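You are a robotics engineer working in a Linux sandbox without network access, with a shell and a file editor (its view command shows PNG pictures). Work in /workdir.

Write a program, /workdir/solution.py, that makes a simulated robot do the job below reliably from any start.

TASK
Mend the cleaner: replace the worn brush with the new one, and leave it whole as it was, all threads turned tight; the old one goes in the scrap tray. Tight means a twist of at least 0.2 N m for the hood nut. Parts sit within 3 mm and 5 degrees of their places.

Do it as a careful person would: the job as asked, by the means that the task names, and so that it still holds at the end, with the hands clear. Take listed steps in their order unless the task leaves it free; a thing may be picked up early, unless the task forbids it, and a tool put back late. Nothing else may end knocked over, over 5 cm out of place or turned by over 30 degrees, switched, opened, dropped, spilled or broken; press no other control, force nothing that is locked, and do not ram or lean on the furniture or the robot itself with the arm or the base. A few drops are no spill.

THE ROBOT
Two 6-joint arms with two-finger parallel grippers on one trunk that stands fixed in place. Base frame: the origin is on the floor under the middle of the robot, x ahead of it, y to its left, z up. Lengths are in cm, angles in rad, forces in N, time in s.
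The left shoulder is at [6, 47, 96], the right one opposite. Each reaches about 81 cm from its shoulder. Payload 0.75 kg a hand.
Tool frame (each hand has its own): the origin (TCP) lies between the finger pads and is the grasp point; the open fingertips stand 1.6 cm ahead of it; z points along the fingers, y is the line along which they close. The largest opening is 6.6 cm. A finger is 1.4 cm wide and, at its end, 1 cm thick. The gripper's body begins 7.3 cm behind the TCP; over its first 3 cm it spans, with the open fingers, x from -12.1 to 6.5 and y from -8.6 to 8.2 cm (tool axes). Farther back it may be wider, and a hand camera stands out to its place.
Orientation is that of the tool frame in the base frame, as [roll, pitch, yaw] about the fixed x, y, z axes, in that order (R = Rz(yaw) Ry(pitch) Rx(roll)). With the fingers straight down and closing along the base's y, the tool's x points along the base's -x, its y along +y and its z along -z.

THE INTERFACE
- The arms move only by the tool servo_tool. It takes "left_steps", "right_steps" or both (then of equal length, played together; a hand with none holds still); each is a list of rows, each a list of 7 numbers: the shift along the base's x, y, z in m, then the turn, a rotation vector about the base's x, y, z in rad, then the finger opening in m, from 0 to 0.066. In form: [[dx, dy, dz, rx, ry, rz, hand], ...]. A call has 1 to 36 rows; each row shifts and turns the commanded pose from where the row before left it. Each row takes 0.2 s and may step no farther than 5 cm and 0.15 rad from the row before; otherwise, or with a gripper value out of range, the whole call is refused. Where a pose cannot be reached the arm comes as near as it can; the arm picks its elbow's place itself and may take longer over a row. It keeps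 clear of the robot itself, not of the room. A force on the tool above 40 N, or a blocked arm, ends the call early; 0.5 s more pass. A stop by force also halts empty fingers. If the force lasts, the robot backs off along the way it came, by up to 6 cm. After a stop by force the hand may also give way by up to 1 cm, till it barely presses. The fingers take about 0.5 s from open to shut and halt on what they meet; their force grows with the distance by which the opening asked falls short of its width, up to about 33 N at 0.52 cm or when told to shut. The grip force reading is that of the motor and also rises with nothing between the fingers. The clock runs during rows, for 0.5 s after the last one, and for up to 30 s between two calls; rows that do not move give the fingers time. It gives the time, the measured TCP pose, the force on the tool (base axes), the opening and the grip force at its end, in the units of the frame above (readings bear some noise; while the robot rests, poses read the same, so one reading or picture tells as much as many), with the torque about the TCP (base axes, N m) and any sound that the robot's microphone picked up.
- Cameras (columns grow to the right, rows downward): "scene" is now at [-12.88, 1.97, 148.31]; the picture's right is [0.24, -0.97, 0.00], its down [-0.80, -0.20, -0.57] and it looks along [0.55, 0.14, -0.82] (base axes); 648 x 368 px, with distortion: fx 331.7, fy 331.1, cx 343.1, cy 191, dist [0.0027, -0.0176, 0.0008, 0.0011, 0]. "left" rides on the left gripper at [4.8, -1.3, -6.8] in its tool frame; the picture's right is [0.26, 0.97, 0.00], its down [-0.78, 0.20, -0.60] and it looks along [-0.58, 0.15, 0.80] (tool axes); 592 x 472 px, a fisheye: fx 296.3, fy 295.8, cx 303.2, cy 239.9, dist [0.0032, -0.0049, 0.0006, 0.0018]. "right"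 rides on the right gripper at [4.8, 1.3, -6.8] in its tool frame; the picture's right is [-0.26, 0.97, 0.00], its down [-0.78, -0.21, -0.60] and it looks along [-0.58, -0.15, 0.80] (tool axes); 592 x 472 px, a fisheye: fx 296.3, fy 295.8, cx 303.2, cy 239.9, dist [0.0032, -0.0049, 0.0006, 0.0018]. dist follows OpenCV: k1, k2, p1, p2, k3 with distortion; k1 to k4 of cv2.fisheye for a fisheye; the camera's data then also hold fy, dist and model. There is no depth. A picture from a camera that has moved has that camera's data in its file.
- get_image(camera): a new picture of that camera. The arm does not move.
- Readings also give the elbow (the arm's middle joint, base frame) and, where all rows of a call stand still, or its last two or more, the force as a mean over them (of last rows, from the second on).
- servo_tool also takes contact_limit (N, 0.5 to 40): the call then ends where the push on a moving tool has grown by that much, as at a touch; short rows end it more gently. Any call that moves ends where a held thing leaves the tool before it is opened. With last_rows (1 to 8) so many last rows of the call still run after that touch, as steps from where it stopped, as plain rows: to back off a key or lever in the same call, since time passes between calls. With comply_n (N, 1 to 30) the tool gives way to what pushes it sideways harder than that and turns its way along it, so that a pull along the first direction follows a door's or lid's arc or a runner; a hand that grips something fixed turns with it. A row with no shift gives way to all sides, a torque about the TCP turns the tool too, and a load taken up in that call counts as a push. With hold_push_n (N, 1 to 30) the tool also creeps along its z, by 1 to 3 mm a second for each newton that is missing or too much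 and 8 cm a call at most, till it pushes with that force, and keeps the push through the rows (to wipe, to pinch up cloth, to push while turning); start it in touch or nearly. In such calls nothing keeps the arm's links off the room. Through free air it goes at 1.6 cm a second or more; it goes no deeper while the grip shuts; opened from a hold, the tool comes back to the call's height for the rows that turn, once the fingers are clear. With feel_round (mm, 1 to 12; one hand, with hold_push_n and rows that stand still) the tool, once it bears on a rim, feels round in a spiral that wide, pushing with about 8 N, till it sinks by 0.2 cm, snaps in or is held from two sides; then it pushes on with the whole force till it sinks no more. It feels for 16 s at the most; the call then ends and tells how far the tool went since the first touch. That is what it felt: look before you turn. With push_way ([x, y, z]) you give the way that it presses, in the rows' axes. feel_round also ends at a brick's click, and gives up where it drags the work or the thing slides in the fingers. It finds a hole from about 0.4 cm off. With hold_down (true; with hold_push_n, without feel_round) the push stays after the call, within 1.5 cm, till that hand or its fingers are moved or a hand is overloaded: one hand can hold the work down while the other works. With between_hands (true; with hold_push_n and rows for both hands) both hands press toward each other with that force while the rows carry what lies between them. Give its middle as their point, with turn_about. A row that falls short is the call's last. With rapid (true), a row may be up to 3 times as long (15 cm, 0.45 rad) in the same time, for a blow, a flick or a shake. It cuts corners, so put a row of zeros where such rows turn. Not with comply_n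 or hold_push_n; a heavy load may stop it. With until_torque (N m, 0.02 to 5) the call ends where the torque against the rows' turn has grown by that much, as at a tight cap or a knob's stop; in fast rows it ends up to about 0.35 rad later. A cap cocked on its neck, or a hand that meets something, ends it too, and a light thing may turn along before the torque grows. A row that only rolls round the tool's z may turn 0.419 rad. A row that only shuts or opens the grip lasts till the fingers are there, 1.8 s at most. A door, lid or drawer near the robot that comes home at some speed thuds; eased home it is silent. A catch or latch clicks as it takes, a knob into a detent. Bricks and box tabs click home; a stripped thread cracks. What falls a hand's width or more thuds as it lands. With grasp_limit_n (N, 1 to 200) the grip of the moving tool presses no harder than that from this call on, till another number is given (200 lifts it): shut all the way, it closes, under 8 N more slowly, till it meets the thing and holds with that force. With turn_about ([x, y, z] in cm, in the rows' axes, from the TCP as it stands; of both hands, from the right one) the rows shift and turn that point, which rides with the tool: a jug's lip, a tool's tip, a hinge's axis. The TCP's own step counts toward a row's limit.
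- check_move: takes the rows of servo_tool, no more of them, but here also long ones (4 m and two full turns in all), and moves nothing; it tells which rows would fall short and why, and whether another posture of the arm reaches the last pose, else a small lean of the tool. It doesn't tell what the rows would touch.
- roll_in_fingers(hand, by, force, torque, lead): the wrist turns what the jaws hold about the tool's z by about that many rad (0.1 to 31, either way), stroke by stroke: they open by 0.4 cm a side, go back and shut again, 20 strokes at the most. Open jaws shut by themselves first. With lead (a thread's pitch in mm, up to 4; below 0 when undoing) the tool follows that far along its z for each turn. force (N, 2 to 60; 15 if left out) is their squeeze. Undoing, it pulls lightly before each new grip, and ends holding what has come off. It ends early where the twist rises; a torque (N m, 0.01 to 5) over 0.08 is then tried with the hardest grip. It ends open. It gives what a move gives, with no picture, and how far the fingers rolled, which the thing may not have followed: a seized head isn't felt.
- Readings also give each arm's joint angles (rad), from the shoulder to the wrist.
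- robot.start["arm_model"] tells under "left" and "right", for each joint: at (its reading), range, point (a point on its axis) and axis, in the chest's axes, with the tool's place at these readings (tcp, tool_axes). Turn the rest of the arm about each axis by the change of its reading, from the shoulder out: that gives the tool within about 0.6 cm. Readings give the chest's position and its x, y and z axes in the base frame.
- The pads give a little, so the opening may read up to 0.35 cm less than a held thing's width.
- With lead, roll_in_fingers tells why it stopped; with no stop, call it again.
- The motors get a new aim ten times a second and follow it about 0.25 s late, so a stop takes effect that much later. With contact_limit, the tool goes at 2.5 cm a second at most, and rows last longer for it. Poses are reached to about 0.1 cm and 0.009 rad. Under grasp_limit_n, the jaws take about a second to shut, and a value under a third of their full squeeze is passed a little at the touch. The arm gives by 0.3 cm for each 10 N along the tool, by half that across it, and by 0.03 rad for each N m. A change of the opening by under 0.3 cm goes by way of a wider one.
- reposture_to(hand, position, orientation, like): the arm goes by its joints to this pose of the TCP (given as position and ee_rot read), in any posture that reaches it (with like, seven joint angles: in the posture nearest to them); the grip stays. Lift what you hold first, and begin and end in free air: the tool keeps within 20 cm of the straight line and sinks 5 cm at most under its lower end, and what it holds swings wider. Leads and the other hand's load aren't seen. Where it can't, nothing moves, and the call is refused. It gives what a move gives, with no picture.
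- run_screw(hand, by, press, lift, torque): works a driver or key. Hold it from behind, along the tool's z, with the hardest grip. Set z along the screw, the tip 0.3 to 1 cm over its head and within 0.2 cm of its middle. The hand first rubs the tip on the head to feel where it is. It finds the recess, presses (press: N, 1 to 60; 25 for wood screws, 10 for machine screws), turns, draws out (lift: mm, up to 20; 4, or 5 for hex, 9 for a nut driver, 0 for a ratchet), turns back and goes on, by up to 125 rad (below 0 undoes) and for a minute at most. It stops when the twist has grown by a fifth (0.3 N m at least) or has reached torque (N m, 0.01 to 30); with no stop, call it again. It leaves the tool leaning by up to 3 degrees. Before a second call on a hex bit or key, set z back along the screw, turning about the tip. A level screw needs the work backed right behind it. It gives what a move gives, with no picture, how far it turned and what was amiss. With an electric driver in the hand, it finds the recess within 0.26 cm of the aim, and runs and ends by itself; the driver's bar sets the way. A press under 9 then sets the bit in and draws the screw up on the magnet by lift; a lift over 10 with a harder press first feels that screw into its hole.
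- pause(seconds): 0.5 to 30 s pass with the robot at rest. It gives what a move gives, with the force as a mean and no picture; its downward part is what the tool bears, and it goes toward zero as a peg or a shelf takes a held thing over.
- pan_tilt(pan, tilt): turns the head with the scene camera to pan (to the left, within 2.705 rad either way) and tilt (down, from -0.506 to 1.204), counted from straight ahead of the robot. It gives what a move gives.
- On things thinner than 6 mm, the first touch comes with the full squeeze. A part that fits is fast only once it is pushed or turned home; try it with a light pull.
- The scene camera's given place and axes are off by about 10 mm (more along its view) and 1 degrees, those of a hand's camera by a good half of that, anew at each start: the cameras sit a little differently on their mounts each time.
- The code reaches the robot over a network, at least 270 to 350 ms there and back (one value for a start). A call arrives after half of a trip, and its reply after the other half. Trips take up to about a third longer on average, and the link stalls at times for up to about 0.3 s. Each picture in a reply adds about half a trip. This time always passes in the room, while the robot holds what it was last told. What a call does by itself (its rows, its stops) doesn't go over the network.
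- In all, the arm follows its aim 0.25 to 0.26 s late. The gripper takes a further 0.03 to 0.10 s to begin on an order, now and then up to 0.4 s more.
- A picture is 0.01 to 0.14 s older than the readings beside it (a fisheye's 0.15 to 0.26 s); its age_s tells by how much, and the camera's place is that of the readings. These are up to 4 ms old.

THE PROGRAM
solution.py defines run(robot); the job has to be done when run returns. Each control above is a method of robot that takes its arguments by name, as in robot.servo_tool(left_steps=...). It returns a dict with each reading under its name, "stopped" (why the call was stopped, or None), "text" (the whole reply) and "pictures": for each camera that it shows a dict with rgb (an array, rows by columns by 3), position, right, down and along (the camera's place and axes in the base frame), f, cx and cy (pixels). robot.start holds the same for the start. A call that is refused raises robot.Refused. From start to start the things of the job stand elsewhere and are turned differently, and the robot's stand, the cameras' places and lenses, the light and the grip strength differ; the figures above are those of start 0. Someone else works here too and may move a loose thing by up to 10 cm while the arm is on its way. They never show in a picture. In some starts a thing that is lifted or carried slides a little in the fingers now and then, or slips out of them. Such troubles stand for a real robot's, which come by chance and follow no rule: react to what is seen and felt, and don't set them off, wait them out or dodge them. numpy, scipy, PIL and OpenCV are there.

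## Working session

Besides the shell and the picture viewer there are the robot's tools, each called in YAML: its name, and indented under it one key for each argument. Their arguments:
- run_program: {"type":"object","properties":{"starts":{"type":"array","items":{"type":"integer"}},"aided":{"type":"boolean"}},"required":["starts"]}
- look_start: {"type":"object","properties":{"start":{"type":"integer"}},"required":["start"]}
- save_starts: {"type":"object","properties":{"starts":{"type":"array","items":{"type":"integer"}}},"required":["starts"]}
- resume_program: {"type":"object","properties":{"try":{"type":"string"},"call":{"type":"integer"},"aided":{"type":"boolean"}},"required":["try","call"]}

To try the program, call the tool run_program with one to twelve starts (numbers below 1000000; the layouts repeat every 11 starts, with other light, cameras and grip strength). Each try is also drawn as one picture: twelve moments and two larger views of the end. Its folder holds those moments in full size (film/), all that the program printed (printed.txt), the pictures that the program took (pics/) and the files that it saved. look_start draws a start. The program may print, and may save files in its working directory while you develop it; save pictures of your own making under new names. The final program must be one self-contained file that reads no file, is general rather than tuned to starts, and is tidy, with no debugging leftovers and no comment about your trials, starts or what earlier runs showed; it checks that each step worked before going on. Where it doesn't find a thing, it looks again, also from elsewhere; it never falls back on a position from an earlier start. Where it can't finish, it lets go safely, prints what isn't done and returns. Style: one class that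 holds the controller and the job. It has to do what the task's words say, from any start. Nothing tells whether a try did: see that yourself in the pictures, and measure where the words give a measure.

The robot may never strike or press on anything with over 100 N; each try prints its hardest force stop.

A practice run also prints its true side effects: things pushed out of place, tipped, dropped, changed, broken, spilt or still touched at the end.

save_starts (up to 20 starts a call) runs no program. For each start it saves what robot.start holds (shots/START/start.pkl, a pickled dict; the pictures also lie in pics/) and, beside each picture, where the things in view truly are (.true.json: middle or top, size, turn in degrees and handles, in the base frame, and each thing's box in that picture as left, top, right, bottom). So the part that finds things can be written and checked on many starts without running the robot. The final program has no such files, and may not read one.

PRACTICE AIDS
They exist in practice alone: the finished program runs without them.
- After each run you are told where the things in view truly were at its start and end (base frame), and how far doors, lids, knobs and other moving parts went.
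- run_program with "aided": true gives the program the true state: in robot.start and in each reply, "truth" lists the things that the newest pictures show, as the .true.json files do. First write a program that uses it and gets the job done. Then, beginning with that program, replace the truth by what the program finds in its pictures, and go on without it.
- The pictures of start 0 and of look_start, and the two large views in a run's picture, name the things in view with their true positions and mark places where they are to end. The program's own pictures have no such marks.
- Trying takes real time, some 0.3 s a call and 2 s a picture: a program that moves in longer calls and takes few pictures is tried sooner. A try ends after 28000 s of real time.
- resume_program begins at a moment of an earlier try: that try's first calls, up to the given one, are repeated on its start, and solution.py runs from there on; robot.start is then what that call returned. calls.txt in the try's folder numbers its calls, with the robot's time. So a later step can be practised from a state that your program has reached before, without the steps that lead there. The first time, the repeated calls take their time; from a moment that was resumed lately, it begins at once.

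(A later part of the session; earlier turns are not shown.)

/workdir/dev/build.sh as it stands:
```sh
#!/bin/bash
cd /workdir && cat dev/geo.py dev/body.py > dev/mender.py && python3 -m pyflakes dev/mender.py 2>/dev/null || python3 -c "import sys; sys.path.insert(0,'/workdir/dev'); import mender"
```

```bash
cd /workdir/dev; ./build.sh; sed -n 1,620p mender.py
```

```text
"""Mends a tip cleaner: takes it apart, swaps the worn brush for the new one and puts it together again."""
from contextlib import suppress
from itertools import islice, product, tee
from types import SimpleNamespace

import cv2
import numpy as np
from numpy.linalg import inv, norm
from scipy.linalg import block_diag, eigh
from scipy.ndimage import gaussian_filter1d
from scipy.spatial import ConvexHull, KDTree
from scipy.spatial.transform import Rotation

UP = np.array([0.0, 0.0, 1.0])
QUARTER = np.pi / 2


def frame(origin=(0, 0, 0), turn=(0, 0, 0)):
    """A 4 x 4 pose from an origin and a rotation vector."""
    pose = np.eye(4)
    pose[:3, :3] = cv2.Rodrigues(np.array(turn, float))[0]
    pose[:3, 3] = origin
    return pose


def upright(x=0.0, y=0.0, z=0.0, yaw=0.0):
    return frame((x, y, z), (0, 0, yaw))


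def yaw_of(pose):
    return np.arctan2(pose[1, 0], pose[0, 0])


def from_axes(axes, origin):
    return frame(origin, Rotation.from_matrix(np.transpose(axes)).as_rotvec())


def apply(pose, points):
    return np.asarray(points) @ pose[:3, :3].T + pose[:3, 3]


def moved(pose, twist):
    """The pose shifted by twist[:3] and turned about its own origin by twist[3:]."""
    result = frame(turn=twist[3:]) @ pose
    result[:3, 3] = pose[:3, 3] + twist[:3]
    return result


def between(start, end):
    """The twist that moves one pose to another."""
    turn = Rotation.from_matrix(end[:3, :3] @ start[:3, :3].T).as_rotvec()
    return np.r_[end[:3, 3] - start[:3, 3], turn]


def unit(vectors):
    return vectors / (norm(vectors, axis=-1, keepdims=True) + 1e-12)


def project(picture, points):
    """Pixels of points given in the camera's axes."""
    x, y, z = np.moveaxis(points, -1, 0)
    k = picture["dist"]
    radius = np.hypot(x, y) + 1e-9
    if picture["model"] == "fisheye":
        angle = np.arctan2(radius, z)
        scale = angle * np.polyval([k[3], k[2], k[1], k[0], 1], angle ** 2) / radius
    else:
        z = np.maximum(z, 0.5 * radius)
        scale = np.polyval([k[4], k[1], k[0], 1], (radius / z) ** 2) / z
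    return np.stack([x * scale * picture["f"] + picture["cx"], y * scale * picture["fy"] + picture["cy"]], -1)


def sample(image, pixels, outside=0.0):
    pixels = np.asarray(pixels, np.float32)
    if not pixels.size:
        return np.zeros(pixels.shape[:-1] + image.shape[2:])
    return cv2.remap(image, pixels[..., 0], pixels[..., 1], cv2.INTER_LINEAR, borderValue=outside)


def log_colours(picture):
    return np.log(cv2.GaussianBlur(picture["rgb"].astype(np.float32), (0, 0), 0.7) + 8)


def colour_cast(picture):
    """A camera's cast, as logarithms, from a wide view, most of which is grey."""
    logs = log_colours(picture)
    return np.median(logs - logs[..., 1:2], (0, 1))


def in_picture(picture, pixels, margin=6):
    size = np.array(picture["rgb"].shape[1::-1])
    inside = np.all((pixels > margin) & (pixels < size - margin), -1)
    if picture["model"] == "fisheye":
        inside &= norm(pixels - size / 2, axis=-1) < 0.515 * size[0]
    return inside


def solid(corners, edges=np.zeros((0, 13)), side=None):
    """A convex piece: its corners, faces, edge samples and, if round, its side (radius, bottom, top, x).

    An edge sample is a point, its tangent, the normals of the two faces that meet there and a fillet radius.
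    """
    corners = np.array(corners, float)
    faces = np.unique(ConvexHull(corners).equations.round(6), axis=0)
    return {"corners": corners, "faces": faces, "edges": edges, "side": side}


def rim(radius, z, x, facing, count):
    angles = np.arange(count) * 2 * np.pi / count
    out = np.c_[np.cos(angles), np.sin(angles), np.zeros(count)]
    return np.c_[out * radius + [x, 0, z], np.cross(UP, out), np.tile(facing * UP, (count, 1)), out, np.zeros(count)]


def bores(holes, z, facing=1):
    rims = [rim(radius, z, x, facing, 12) for x, radius in holes]
    for edges in rims:
        edges[:, 9:12] = facing * UP
    return rims


def drum(radius, bottom, top, x=0.0, bore=None):
    count = 28 if radius > 1 else 12
    rims = [rim(radius, top, x, 1, count), rim(radius, bottom, x, -1, count)]
    holes = [(x, bore)] if bore else []
    edges = np.vstack(rims + bores(holes, top) + bores(holes, bottom, -1))
    return solid(np.vstack(rims)[:, :3], edges, (radius, bottom, top, x))


def block(length, width, bottom, top, fillet=0.0, holes=()):
    half = np.array([length, width, top - bottom]) / 2
    middle = UP * (top + bottom) / 2
    edges = bores(holes, top)
    for along, (first, second) in enumerate([(1, 2), (2, 0), (0, 1)]):
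        count = max(2, int(round(half[along])) * 4)
        tangent = np.eye(3)[along]
        steps = np.linspace(-1, 1, count)[:, None] * tangent * (half[along] - fillet - 0.25)
        for a in (-np.eye(3)[first], np.eye(3)[first]):
            for b in (-np.eye(3)[second], np.eye(3)[second]):
                points = middle + (a + b) * (half - fillet) + steps
                edges.append(np.c_[points, np.tile([*tangent, *a, *b, fillet], (count, 1))])
    signs = np.array([[a, b, c] for a in (-1, 1) for b in (-1, 1) for c in (-1, 1)])
    return solid(middle + signs * half, np.vstack(edges))


def outline(piece, eye):
    """A piece's edges as seen from eye: points, tangents, outward directions, and which are seen, which bound it."""
    edges = piece["edges"]
    points, tangents, first, second, fillet = edges[:, :3], edges[:, 3:6], edges[:, 6:9], edges[:, 9:12], edges[:, 12:]
    rays = unit(eye - points)
    facing = np.c_[np.sum(first * rays, 1), np.sum(second * rays, 1)]
    outward = unit(np.cross(tangents, rays))
    outward *= np.where(np.sum(outward * (first + second), 1) < 0, -1, 1)[:, None]
    bounding = (facing.max(1) > 0.03) & (facing.min(1) < 0.03)
    seen = bounding | ((facing.min(1) > 0.03) & (fillet[:, 0] == 0))
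    points = points + fillet * outward
    if piece["side"]:
        radius, bottom, top, x = piece["side"]
        distance = np.hypot(eye[0] - x, eye[1])
        heights = np.linspace(bottom, top, 4 + 2 * int(top - bottom))[1:-1]
        sides = np.repeat([-1, 1], len(heights))
        angles = np.arctan2(eye[1], eye[0] - x) + sides * np.arccos(min(1, radius / distance))
        out = np.c_[np.cos(angles), np.sin(angles), 0 * angles]
        clear = np.full(len(out), distance > 1.5 * radius + 1)
        points = np.vstack([points, out * radius + [x, 0, 0] + np.tile(heights, 2)[:, None] * UP])
        tangents, outward = np.vstack([tangents, 0 * out + UP]), np.vstack([outward, out])
        seen, bounding = np.r_[seen, clear], np.r_[bounding, clear]
    return points, tangents, outward, seen, bounding


def screened(piece, eye, points, margin):
    """Which points the piece, grown by margin, hides from eye."""
    faces = piece["faces"]
    start = faces[:, :3] @ eye + faces[:, 3] - margin
    slope = (points - eye) @ faces[:, :3].T
    crossing = -start / np.where(slope == 0, 1e-12, slope)
    enter = np.where(slope < 0, crossing, -np.inf).max(-1)
    leave = np.where(slope >= 0, crossing, np.inf).min(-1)
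    return (enter < leave) & (enter < 1) & (leave > 0)


def match_edges(picture, points, tangents, outward, reach, dark_inside=False):
    """Looks across each edge (camera axes) for a step in colour: its offset in pixels, its weight, pixels per cm."""
    pixels = project(picture, points)
    along = unit(project(picture, points + 0.01 * tangents) - pixels)
    across = along[:, ::-1] * [-1, 1]
    scale = np.sum((project(picture, points + 0.01 * outward) - pixels) * across, 1) / 0.01
    across *= np.sign(scale)[:, None]
    offsets = np.arange(-reach - 2, reach + 2.1, 0.5)
    line = pixels[:, None] + offsets[:, None] * across[:, None]
    profile = sum(sample(picture["tone"], line + shift * along[:, None]) for shift in (-1, 0, 1)) / 3
    slope = 2 * gaussian_filter1d(profile, 1.2, axis=1, order=1)[:, 3:-3]
    strength = np.maximum(slope.sum(2), 0) / 3 ** 0.5 if dark_inside else norm(slope, axis=2)
    before, here, after, offsets = strength[:, :-2], strength[:, 1:-1], strength[:, 2:], offsets[4:-4]
    peaks = (here > before) & (here >= after) & (here > 0.012)
    best = np.arange(len(points)), np.argmax(peaks * np.sqrt(here) * np.exp(-1.4 * (offsets / reach) ** 2), 1)
    before, here, after = before[best], here[best], after[best]
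    offset = offsets[best[1]] + 0.25 * (before - after) / np.minimum(before - 2 * here + after, -1e-9)
    return np.where(peaks[best], offset, 0), peaks[best] * np.minimum(here / 0.06, 1), np.abs(scale)


def least_gap(pieces, others):
    """A lower bound of the distance between two sets of pieces in the same axes; below 0 where they overlap."""
    def apart(first, second):
        return (second["corners"] @ first["faces"][:, :3].T + first["faces"][:, 3]).min(0).max()

    return min(max(apart(piece, other), apart(other, piece)) for piece, other in product(pieces, others))


def placed(piece, pose):
    normals = piece["faces"][:, :3] @ pose[:3, :3].T
    return {"corners": apply(pose, piece["corners"]),
            "faces": np.c_[normals, piece["faces"][:, 3] - normals @ pose[:3, 3]]}


def corners_of(thing):
    return np.vstack([piece["corners"] for piece in thing.pieces])


def silhouette(thing, eye, depth):
    """Points of a thing's outline as seen from eye, in its axes, and steps of some depth outward from them."""
    points, _, outward, _, bounding = map(np.concatenate, zip(*(outline(piece, eye) for piece in thing.pieces)))
    for piece in thing.pieces:
        bounding &= ~screened(piece, eye, 2 * (points + depth * outward) - eye, 0)
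    return points[bounding], depth * outward[bounding]


def top_of(thing):
    """The point over a thing's middle at the height of its highest corner."""
    middle = apply(thing.pose, thing.pieces[0]["corners"].mean(0))
    return np.r_[middle[:2], apply(thing.pose, corners_of(thing))[:, 2].max()]


def levelled(thing):
    """The pose that a thing takes on the bench once it no longer leans on anything."""
    return thing.pose if thing.round else upright(*top_of(thing)[:2], 0, yaw_of(thing.pose))


def hold_of(thing, lean):
    """The grip's height, the fingertips' reach past it and its width, for a hand that leans on a thing."""
    leans, *columns = zip(*thing.grips)
    return [np.interp(abs(lean), leans, column) for column in columns]


def holes_of(thing):
    """Where its pins go into a part."""
    height = STUD_TOP - thing.entry if thing.kind == "hood" else 0
    return np.array([(x, 0, height) for x in ((0,) if thing.round else (-STUD_X, STUD_X))])


def resting(thing, tilt=(0, 0)):
    """The pose of a thing that is tipped about its x and y and lies on the origin."""
    pose = frame(turn=(*tilt, 0)) @ frame(-thing.pieces[0]["corners"].mean(0))
    return frame(-UP * apply(pose, corners_of(thing))[:, 2].min()) @ pose


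def fanned(thing, attitude, reach):
    """An attitude, turned about the vertical to either side, where that changes the thing's outline."""
    step = 0.25 if thing.round else 0.1
    count = 0 if thing.round and abs(attitude[2, 2]) > 0.9 else round(reach / step)
    return [upright(yaw=index * step) @ attitude for index in range(-count, count + 1)]


def either_way(*tilts):
    return [(0, 0)] + [(sign * x, sign * y) for x, y in tilts for sign in (1, -1)]


def cuboid(xs, ys, zs):
    return solid(list(product(xs, ys, zs)))


def grid(centre, reach, step):
    """Points round a centre, out to reach (x, y, z)."""
    axes = [np.arange(-round(r / step), round(r / step) + 1) * step for r in reach]
    return np.stack(np.meshgrid(*axes), -1).reshape(-1, 3) + centre


def spread(*deviations):
    return np.diag(np.square(deviations))


# The cleaner's axes: origin on the bench under its middle, x along it, y towards the arm, z up. Lengths in cm.
STUD_X, STUD_TOP, SPINDLE_X, SPINDLE_TOP, CLEANER_TOP = 5.6, 12.0, 1.725, 9.8, 12.6
PITCH, THREAD = 0.1, 0.65
PULL = 3.8
# Readings of the wrist's torque (N m), which hold about 0.05 of friction: on the seat, jammed, tight, not to be passed.
SEATED_TORQUE, JAM_TORQUE, TIGHT_TORQUE, FULL_TORQUE = 0.14, 0.19, 0.27, 0.38

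# seat: height of the underside when fitted; entry: that height when the holes meet their pins;
# grips: for some leans of the hand on the part (rad), the grip's height, the fingertips' reach past it, and its width;
# tilts: how it may come to lie, as turns about its x and y.
HUB = drum(0.76, 2.97, 4.6, bore=0.38)
TUMBLES = either_way((0, QUARTER)) + [(0, np.pi)]
BRUSH = dict(seat=4.4, entry=SPINDLE_TOP, round=True, tilts=TUMBLES,
             grips=[(0, 3.85, 0.4, 1.5), (0.5, 4.05, 0.4, 1.5), (0.6, 1.9, 0.8, 2.85), (1.6, 1.7, 0.8, 2.85),
                    (2.4, 1.1, 0.8, 2.85), (3.1, 0.8, 0.6, 2.85)])
PLATE = dict(entry=STUD_TOP, round=False,
             tilts=either_way((0.4, 0), (0.8, 0), (1.4, 0), (0, 0.14), (0, 0.28), (0, 0.45)))
PARTS = {
    "base": dict(colour="grey", seat=0.0, round=False, pieces=[
        block(16.0, 8.4, -0.5, 4.3, fillet=0.55), cuboid((-10.3, 10.3), (-1.4, 1.4), (0, 0.4))] + [
        piece for side in (-1, 1) for piece in (
            drum(0.59, 4.3, 9.3, side * STUD_X), drum(0.25, 9.3, 11.95, side * STUD_X),
            drum(0.57, 4.3, 4.4, side * SPINDLE_X), drum(0.29, 4.4, 9.78, side * SPINDLE_X))]),
    "tray": dict(colour="gold", seat=0.0, entry=0.0, round=False, tilts=either_way(),
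                 pieces=[block(9.0, 9.0, 0, 2.3, fillet=0.3)]),
    "brush": dict(BRUSH, colour="gold", pieces=[drum(1.5, 0, 2.97, bore=0.38), HUB]),
    "worn brush": dict(BRUSH, colour="grey", pieces=[drum(1.355, 0, 2.97, bore=0.38), HUB]),
    "bridge": dict(PLATE, colour="grey", seat=9.3, grips=[(0, 0.55, 0.4, 2.4), (0.8, 0.87, 0.4, 2.4)], pieces=[
        block(13.2, 2.42, 0, 0.8, holes=[(x, 0.35) for x in (-STUD_X, -SPINDLE_X, SPINDLE_X, STUD_X)] + [(0, 0.58)])]),
    "guard": dict(PLATE, colour="red", seat=10.4, grips=[(0, 0.55, 0.4, 3.2), (0.8, 0.87, 0.4, 3.2)], pieces=[
        block(13.4, 3.2, 0, 0.8, holes=[(-STUD_X, 0.35), (STUD_X, 0.35), (0, 0.5)])]),
    "hood": dict(colour="grey", seat=4.3, entry=STUD_TOP - 5.8, round=False,
                 tilts=either_way((0, 0.14), (0.2, 0), (0.45, 0), (0, 0.35), (0.5, 0.3), (0.5, -0.3)),
                 grips=[(0, 4.4, 0.4, 5.2), (0.8, 4.7, 0.4, 5.2)],
                 pieces=[block(14.6, 5.2, 0, 6.1, holes=[(-STUD_X, 0.375), (STUD_X, 0.375), (0, 0.8)])]),
    "nut": dict(colour="grey", seat=11.2, entry=STUD_TOP, round=True, tilts=TUMBLES,
                grips=[(0, 0.9, 0.4, 2.5), (0.8, 1.2, 0.7, 2.5), (1.6, 0.9, 0.8, 2.5), (2.4, 0.5, 0.6, 2.5),
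                       (3.1, 0.7, 0.4, 2.5)],
                pieces=[drum(1.26, 0.4, 1.4, bore=0.36), drum(0.75, 0, 0.4, bore=0.34)]),
}

# The hand, in tool axes. A finger's y counts outward from its own face.
FINGERTIP = 1.6
HAND = [cuboid((-2.9, 2.9), (-8.6, 8.6), (-10.8, -7.3)), cuboid((2.9, 6.6), (-2.6, 0), (-10.2, -6.6)),
        cuboid((-12.1, -2.9), (-2.5, 2.5), (-15, -10)), cuboid((-3.8, 3.8), (-3.8, 3.8), (-23, -10.8))]
< truncated lines 326-339 >
... np.array([0.0, 21.0, 6.0, 0.0, 0.0, 0.0]) * 1e-3
FRICTION = np.array([2.7, 13.0, 4.4, 3.8, 4.5, 2.4]) * 1e-3
GIVE = np.array([10.0, 7.0, 5.5, 55.0, 18.0, 100.0]) * 1e-5
WRIST_TO_TCP, WRIST_REACH = 19.97, 59.0
TRUNK = cuboid((-25, 21), (-60, 60), (0, 85.5))
GENTLE_GRIP, FIRM_GRIP = 10, 200
OPEN, CLEARANCE = 6.6, 1.6
ROLL_SPAN, LEAST_BEND, MAX_LEAN = 2.5, 0.3, 0.9
STANDBY = {"left": (30, 45, 112), "right": (25, -25, 108)}
TRIES, STROKES = 5, 16
TIP_ERROR, HELD_MARGIN = 0.6, 0.2
FAIR_MATCH, GOOD_MATCH, SURE_MATCH, CLOSE_MATCH = 0.45, 0.65, 0.75, 0.85
DOWN = frame(turn=(0, np.pi, 0))
ASIDE = upright(20, 9, 22) @ DOWN

# How far a thing may be from where it is thought to be, by where it is: shifts (cm) and turns (rad).
PLAY = {"fixed": spread(*[0.002] * 3, *[1e-4] * 3), "cleaner": spread(0.06, 0.06, 0.04, 0.002, 0.002, 0.008),
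        "bench": spread(1.0, 1.0, 0.1, 0.005, 0.005, 0.2), "astray": spread(1.0, 1.0, 0.4, 0.1, 0.1, 0.2),
        "hand": spread(0.4, 0.05, 0.4, 0.015, 0.03, 0.02)}
LOOSE = ("bench", "astray")
BENCH = grid((0, 0, 0), (32, 24, 0), 1.0)
# Grades of a place to park: cost, margin round the part, room and lean of the hand, whether it spares others' places.
PARKING_GRADES = [(0, 2.2, 0.7, 0.06, True), (5, 1.4, 0.7, 0.06, True), (40, 1.0, 0.4, 0.13, True),
                  (80, 1.0, 0.4, 0.13, False), (120, 0.7, 0.15, 0.5, False)]
# Places from which to look over the bench: x, y and the wrist's roll.
LOOKOUTS = [(4, 2, 1.0), (-12, 8, 1.0), (18, 8, 1.0), (0, 6, -0.8), (0, 0, 2.4), (-14, 0, 2.4), (14, 2, 2.4),
            (-4, 2, -2.2)]


class Mender:
    """Changes the cleaner's worn brush with the left arm, guided by the hand's camera."""

    def __init__(self, robot):
        self.robot = robot
        self.reading = robot.start
        model = robot.start["arm_model"]["left"]
        chest = np.array(robot.start["chest position"])
        self.zero = np.array(model["at"])[JOINTS]
        self.limits = np.array(model["range"])[JOINTS]
        self.pivots = np.array(model["point"])[JOINTS] + chest
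        self.axes = unit(np.array(model["axis"])[JOINTS])
        self.tool = from_axes(model["tool_axes"], model["tcp"] + chest)
        self.mount = inv(self.tool) @ self.given_pose(robot.start["pictures"]["left"])
        self.casts = {camera: colour_cast(picture) for camera, picture in robot.start["pictures"].items()}
        self.opening = OPEN
        self.command, self.aim = self.joints, self.forward(self.joints)[0]
        self.drive = np.array([np.zeros(6), SAG, FRICTION])
        self.drive_doubt = spread(*[0.1] * 3, *[0.004] * 3, *(0.002 + 0.2 * SAG), *(0.3 * FRICTION))
        self.reset_model(np.eye(4))
        self.things, self.held = [], None
        self.free, self.foreign = np.zeros(len(BENCH), bool), np.zeros(len(BENCH), bool)
        self.base = self.add("base", "fixed")
        self.hood, self.guard, self.bridge = (self.add(kind, "cleaner") for kind in ("hood", "guard", "bridge"))
        self.nuts = [self.add("nut", "cleaner", x) for x in (-STUD_X, STUD_X)]
        self.brushes = [self.add("brush", "cleaner", x) for x in (-SPINDLE_X, SPINDLE_X)]
        self.new_brush, self.tray, self.worn_brush = self.add("brush", None), self.add("tray", None), None

    def reset_model(self, stand):
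        """Starts the arm's model afresh from a rough pose of the robot in the cleaner's axes."""
        self.stand = self.head = stand
        self.offsets, self.flange, self.last_seen_from = np.zeros(6), np.eye(4), self.joints
        self.doubt = spread(0.01, *[0.03] * 4, 0.02, 1.5, 1.5, 1.5, 0.04, *[0.04] * 3, *[0.004] * 3)

    def add(self, kind, place, x=0.0):
        thing = SimpleNamespace(**PARTS[kind], kind=kind, place=place, spread=PLAY.get(place), parking=None,
                                fallen=False, match=0.0)
        thing.pose = thing.prior = thing.home = upright(x, 0, thing.seat)
        thing.width = hold_of(thing, 0)[2] if "grips" in PARTS[kind] else None
        self.things.append(thing)
        return thing

    def note(self, thing, place, pose):
        """Notes where a thing is. The pose of one in the hand is in tool axes."""
        thing.place, thing.pose, thing.prior, thing.spread = place, pose, pose, PLAY.get(place)
        if place == "hand" or thing is self.held:
            self.held, thing.fallen = thing if place == "hand" else None, place is None

    # ---- Kinematics

    @property
    def joints(self):
        return np.array(self.reading["left_joint angles"])[JOINTS]

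    @property
    def hand(self):
        return self.kinematics(self.joints)[0]

    def forward(self, joints):
        """The tool's pose in the base frame as the motors have it, with each joint's axis and pivot."""
        chain, axes, pivots = np.eye(4), [], []
        for axis, pivot, angle in zip(self.axes, self.pivots, joints - self.zero):
            axes.append(chain[:3, :3] @ axis)
            pivots.append(apply(chain, pivot))
            link = frame(turn=axis * angle)
            link[:3, 3] = pivot - link[:3, :3] @ pivot
            chain = chain @ link
        return chain @ self.tool, np.array(axes), np.array(pivots)

    def kinematics(self, joints, point=(0, 0, 0)):
        """The tool's true pose in the cleaner's axes, and the Jacobian of a point on it."""
        pose, axes, pivots = self.forward(joints + self.offsets)
        pose = self.stand @ pose @ self.flange
        axes = axes @ self.stand[:3, :3].T
        return pose, np.c_[np.cross(axes, apply(pose, point) - apply(self.stand, pivots)), axes].T

    def solve(self, goal, joints):
        """Joint angles for a pose, or None where the arm can't take it."""
        for _ in range(40):
            pose, jacobian = self.kinematics(joints)
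            error = between(pose, goal)
            if norm(error) < 1e-4:
                return joints if np.all((self.limits.T - joints) * [[-1], [1]] > 0.05) else None
            step = np.linalg.solve(jacobian, error)
            joints = joints + step / max(1, np.abs(step[:5]).max() / 0.2)
            joints[2] = max(joints[2], 0.1)
            joints[5] = (joints[5] + np.pi) % (2 * np.pi) - np.pi
        return None

    def within_reach(self, pose):
        """The pose, leaned towards the shoulder as far as the reach needs, about the grip or the held part's holes."""
        pivot = apply(self.held.pose, holes_of(self.held).mean(0)) if self.held else UP * (FINGERTIP - 0.4)
        centre = apply(pose, pivot)
        wrist, shoulder = apply(pose, -WRIST_TO_TCP * UP) - centre, apply(self.stand, self.pivots[1]) - centre
        least = (wrist @ wrist + shoulder @ shoulder - WRIST_REACH ** 2) / (2 * norm(wrist) * norm(shoulder))
        angle, widest = np.arccos(np.clip([unit(wrist) @ unit(shoulder), least], -1, 1))
        if angle <= widest:
            return pose
        return frame(centre, unit(np.cross(wrist, shoulder)) * (angle - widest)) @ frame(-centre) @ pose

    # ---- Motion

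    def loads(self, joints):
        """The share of its full sag that each joint shows: the shoulder's grows as the arm stretches."""
        return np.array([1, norm((self.forward(joints)[2][4] - self.pivots[1])[:2]) / WRIST_REACH, 1, 1, 1, 1])

    def aim_for(self, joints):
        """The pose to command so that the arm, but for friction, rests at these joint angles."""
        drift, sag, _ = self.drive
        return moved(self.forward(joints - sag * self.loads(joints))[0], -drift)

    def send(self, commands, **options):
        """Plays joint commands, one a row. Tells whether they ran to the end."""
        for first in range(0, len(commands), 36):
            batch = commands[first:first + 36]
            aims = [self.aim, *map(self.aim_for, batch)]
            rows = [[*(step[:3] / 100).tolist(), *step[3:].tolist(), self.opening / 100]
                    for step in map(between, aims, aims[1:])]
            self.reading = self.robot.servo_tool(left_steps=rows, **options)
            self.command, self.aim = batch[-1], aims[-1]
            if self.reading["stopped"]:
                self.command, self.aim = self.joints, self.aim_for(self.joints)
                self.drive_doubt[:6, :6] += spread(0.2, 0.2, 0.6, 0.015, 0.015, 0.01)
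                return False
        return True

    def follow(self, path, free=True):
        """Leads each joint along a path by as much as its friction holds it back, then lets it rest there."""
        path = np.array([self.joints, *path])
        steps = np.diff(path, axis=0)
        ways = np.sign(steps) * (np.abs(steps).sum(0) > 0.25 * FRICTION)
        led = list(path[1:] + ways * self.drive[2])
        finished = self.send([path[0] + ways[0] * self.drive[2], *led, led[-1], led[-1], path[-1]])
        if self.held and not self.is_holding():
            raise RuntimeError(f"the {self.held.kind} left the fingers")
        if not finished:
            raise RuntimeError(self.reading["stopped"])
        if free and norm(between(self.hand, self.kinematics(path[-1])[0])[:3]) > 2.5:
            self.send(path[::-1])
            raise RuntimeError("the arm fell short of its place")
        if free:
            self.learn_drive(path[-1], ways[-1], np.abs(path[-1] - path[0]))

    def learn_drive(self, goal, ways, travel):
        """Corrects the estimates of drift, sag and friction by where a move in free air ended (a Kalman filter)."""
        pose, axes, pivots = self.forward(goal)
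        jacobian = np.c_[np.cross(axes, pose[:3, 3] - pivots), axes].T
        effects = np.c_[np.eye(6), jacobian * self.loads(goal), -jacobian * ways]
        self.drive_doubt += spread(*[0.015 + 0.1 * travel[:3].max()] * 3, *[0.0004] * 3,
                                   *(0.003 * travel[:5]), 0, *(0.01 * FRICTION))
        noise = spread(*[0.045] * 3, *[0.002] * 3) + jacobian @ spread(*(0.4 * FRICTION)) @ jacobian.T
        gain = self.drive_doubt @ effects.T @ inv(effects @ self.drive_doubt @ effects.T + noise)
        self.drive += (gain @ between(pose, self.forward(self.joints)[0])).reshape(3, 6)
        self.drive[2] = np.clip(self.drive[2], 0.5 * FRICTION, 1.6 * FRICTION)
        self.drive_doubt -= gain @ effects @ self.drive_doubt

    def joints_for(self, pose, seed=None):
        joints = self.solve(self.within_reach(pose), self.joints if seed is None else seed)
        if joints is None:
            raise RuntimeError("a pose is out of the arm's reach")
        return joints

    @staticmethod
    def eased(rows):
        """Shares of a way, one a row, that start and end gently and step by 1 / rows at most."""
        count = int(np.ceil(rows)) + 2
        speeds = np.minimum(np.minimum(np.arange(1, count + 1), np.arange(count, 0, -1)), 3)
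        return np.cumsum(speeds) / speeds.sum()

    def glide(self, goal, pace=1.5, free=True):
        """Moves along a straight line, by pace cm a row at most."""
        start = self.hand
        twist = between(start, goal)
        path = [self.joints]
        for share in self.eased(max(norm(twist[:3]) / pace, norm(twist[3:]) / 0.08)):
            path.append(self.joints_for(moved(start, twist * share), path[-1]))
        self.follow(path[1:], free)

    def settle(self, goal, aside=0.12, height=0.12):
        """Glides to a pose until the hand is within the given errors (cm) of it."""
        for attempt in range(9):
            error = between(self.hand, self.within_reach(goal))
            slack = 1 + max(0, attempt - 3) / 5
            if norm(error[:2]) < aside * slack and abs(error[2]) < height * slack and norm(error[3:]) < 0.02 * slack:
                return
            self.glide(goal)
        raise RuntimeError("the hand didn't get to its place")

    def swing(self, goal):
        """Moves to a pose by the joints, which keeps the wrist's roll within its range."""
        start, end, path = self.joints, self.joints_for(goal), []
        roll = end[5] - start[5]
        if abs(roll) > 1:
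            path = [np.r_[start[:5], start[5] + roll * share] for share in self.eased(abs(roll) / 0.4)]
            start = path[-1]
        change = np.abs(end - start)
        rows = max(norm(goal[:3, 3] - self.hand[:3, 3]) / 3, norm(change[[0, 3, 5]], 1) / 0.12, change.max() / 0.1)
        self.follow(path + [start + (end - start) * share for share in self.eased(rows)])

    def at_safe_height(self, pose):
        """The pose, raised until the fingers and their load pass over the cleaner, even if the hand swings upright."""
        points = np.array([FINGERTIP * UP, *(apply(self.held.pose, corners_of(self.held)) if self.held else [])])
        hanging = apply(pose, -WRIST_TO_TCP * UP)[2] - WRIST_TO_TCP - points[:, 2].max()
        return frame(UP * max(0, CLEANER_TOP + 2 - min(hanging, *apply(pose, points)[:, 2]))) @ pose

    def rise(self):
        raised = self.at_safe_height(self.hand)
        if raised[2, 3] > self.hand[2, 3] + 0.5:
            self.glide(raised, free=False)

    def travel(self, goal):
        """Goes up, across and down to a pose."""
        self.rise()
        raised = self.at_safe_height(goal)
        self.swing(raised)
        if raised[2, 3] > goal[2, 3]:
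            self.glide(goal, pace=2.5)

    def set_fingers(self, opening, force=FIRM_GRIP):
        self.opening = min(opening, OPEN)
        self.reading = self.robot.servo_tool(left_steps=[[0.0] * 6 + [self.opening / 100]], grasp_limit_n=force)

    def open_for(self, thing):
        if self.opening != min(thing.width + CLEARANCE, OPEN):
            self.set_fingers(thing.width + CLEARANCE)

    def is_holding(self, thing=None):
        return self.opening == 0 and -0.5 < self.reading["left_finger_gap"] - (thing or self.held).width < 0.35

    def roll(self, angle, step=0.4, **options):
        """Rolls the wrist to an angle. Tells whether it got there."""
        start = self.command
        rows = int(np.ceil(abs(angle - start[5]) / step))
        return self.send([np.r_[start[:5], roll] for roll in np.linspace(start[5], angle, rows + 1)], **options)

    def stand_by(self, side):
        """Takes an arm out of the way, fingers down. This also makes its commanded pose known."""
        self.reading = self.robot.reposture_to(hand=side, position=list(STANDBY[side]), orientation=[np.pi, 0.0, np.pi],
                                               like=self.robot.start[f"{side}_joint angles"])
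        if side == "left":
            self.command, self.aim = self.joints, frame(STANDBY[side]) @ DOWN

    # ---- Seeing

    @staticmethod
    def given_pose(picture):
        return from_axes([picture["right"], picture["down"], picture["along"]], picture["position"])

    def take_picture(self, camera="left"):
        picture = dict(self.robot.get_image(camera=camera)["pictures"][camera])
        picture["tone"], picture["cast"] = np.sqrt(picture["rgb"].astype(np.float32) / 255 + 0.01), self.casts[camera]
        picture["pose"] = self.hand @ self.mount if camera == "left" else self.head @ self.given_pose(picture)
        return picture
```

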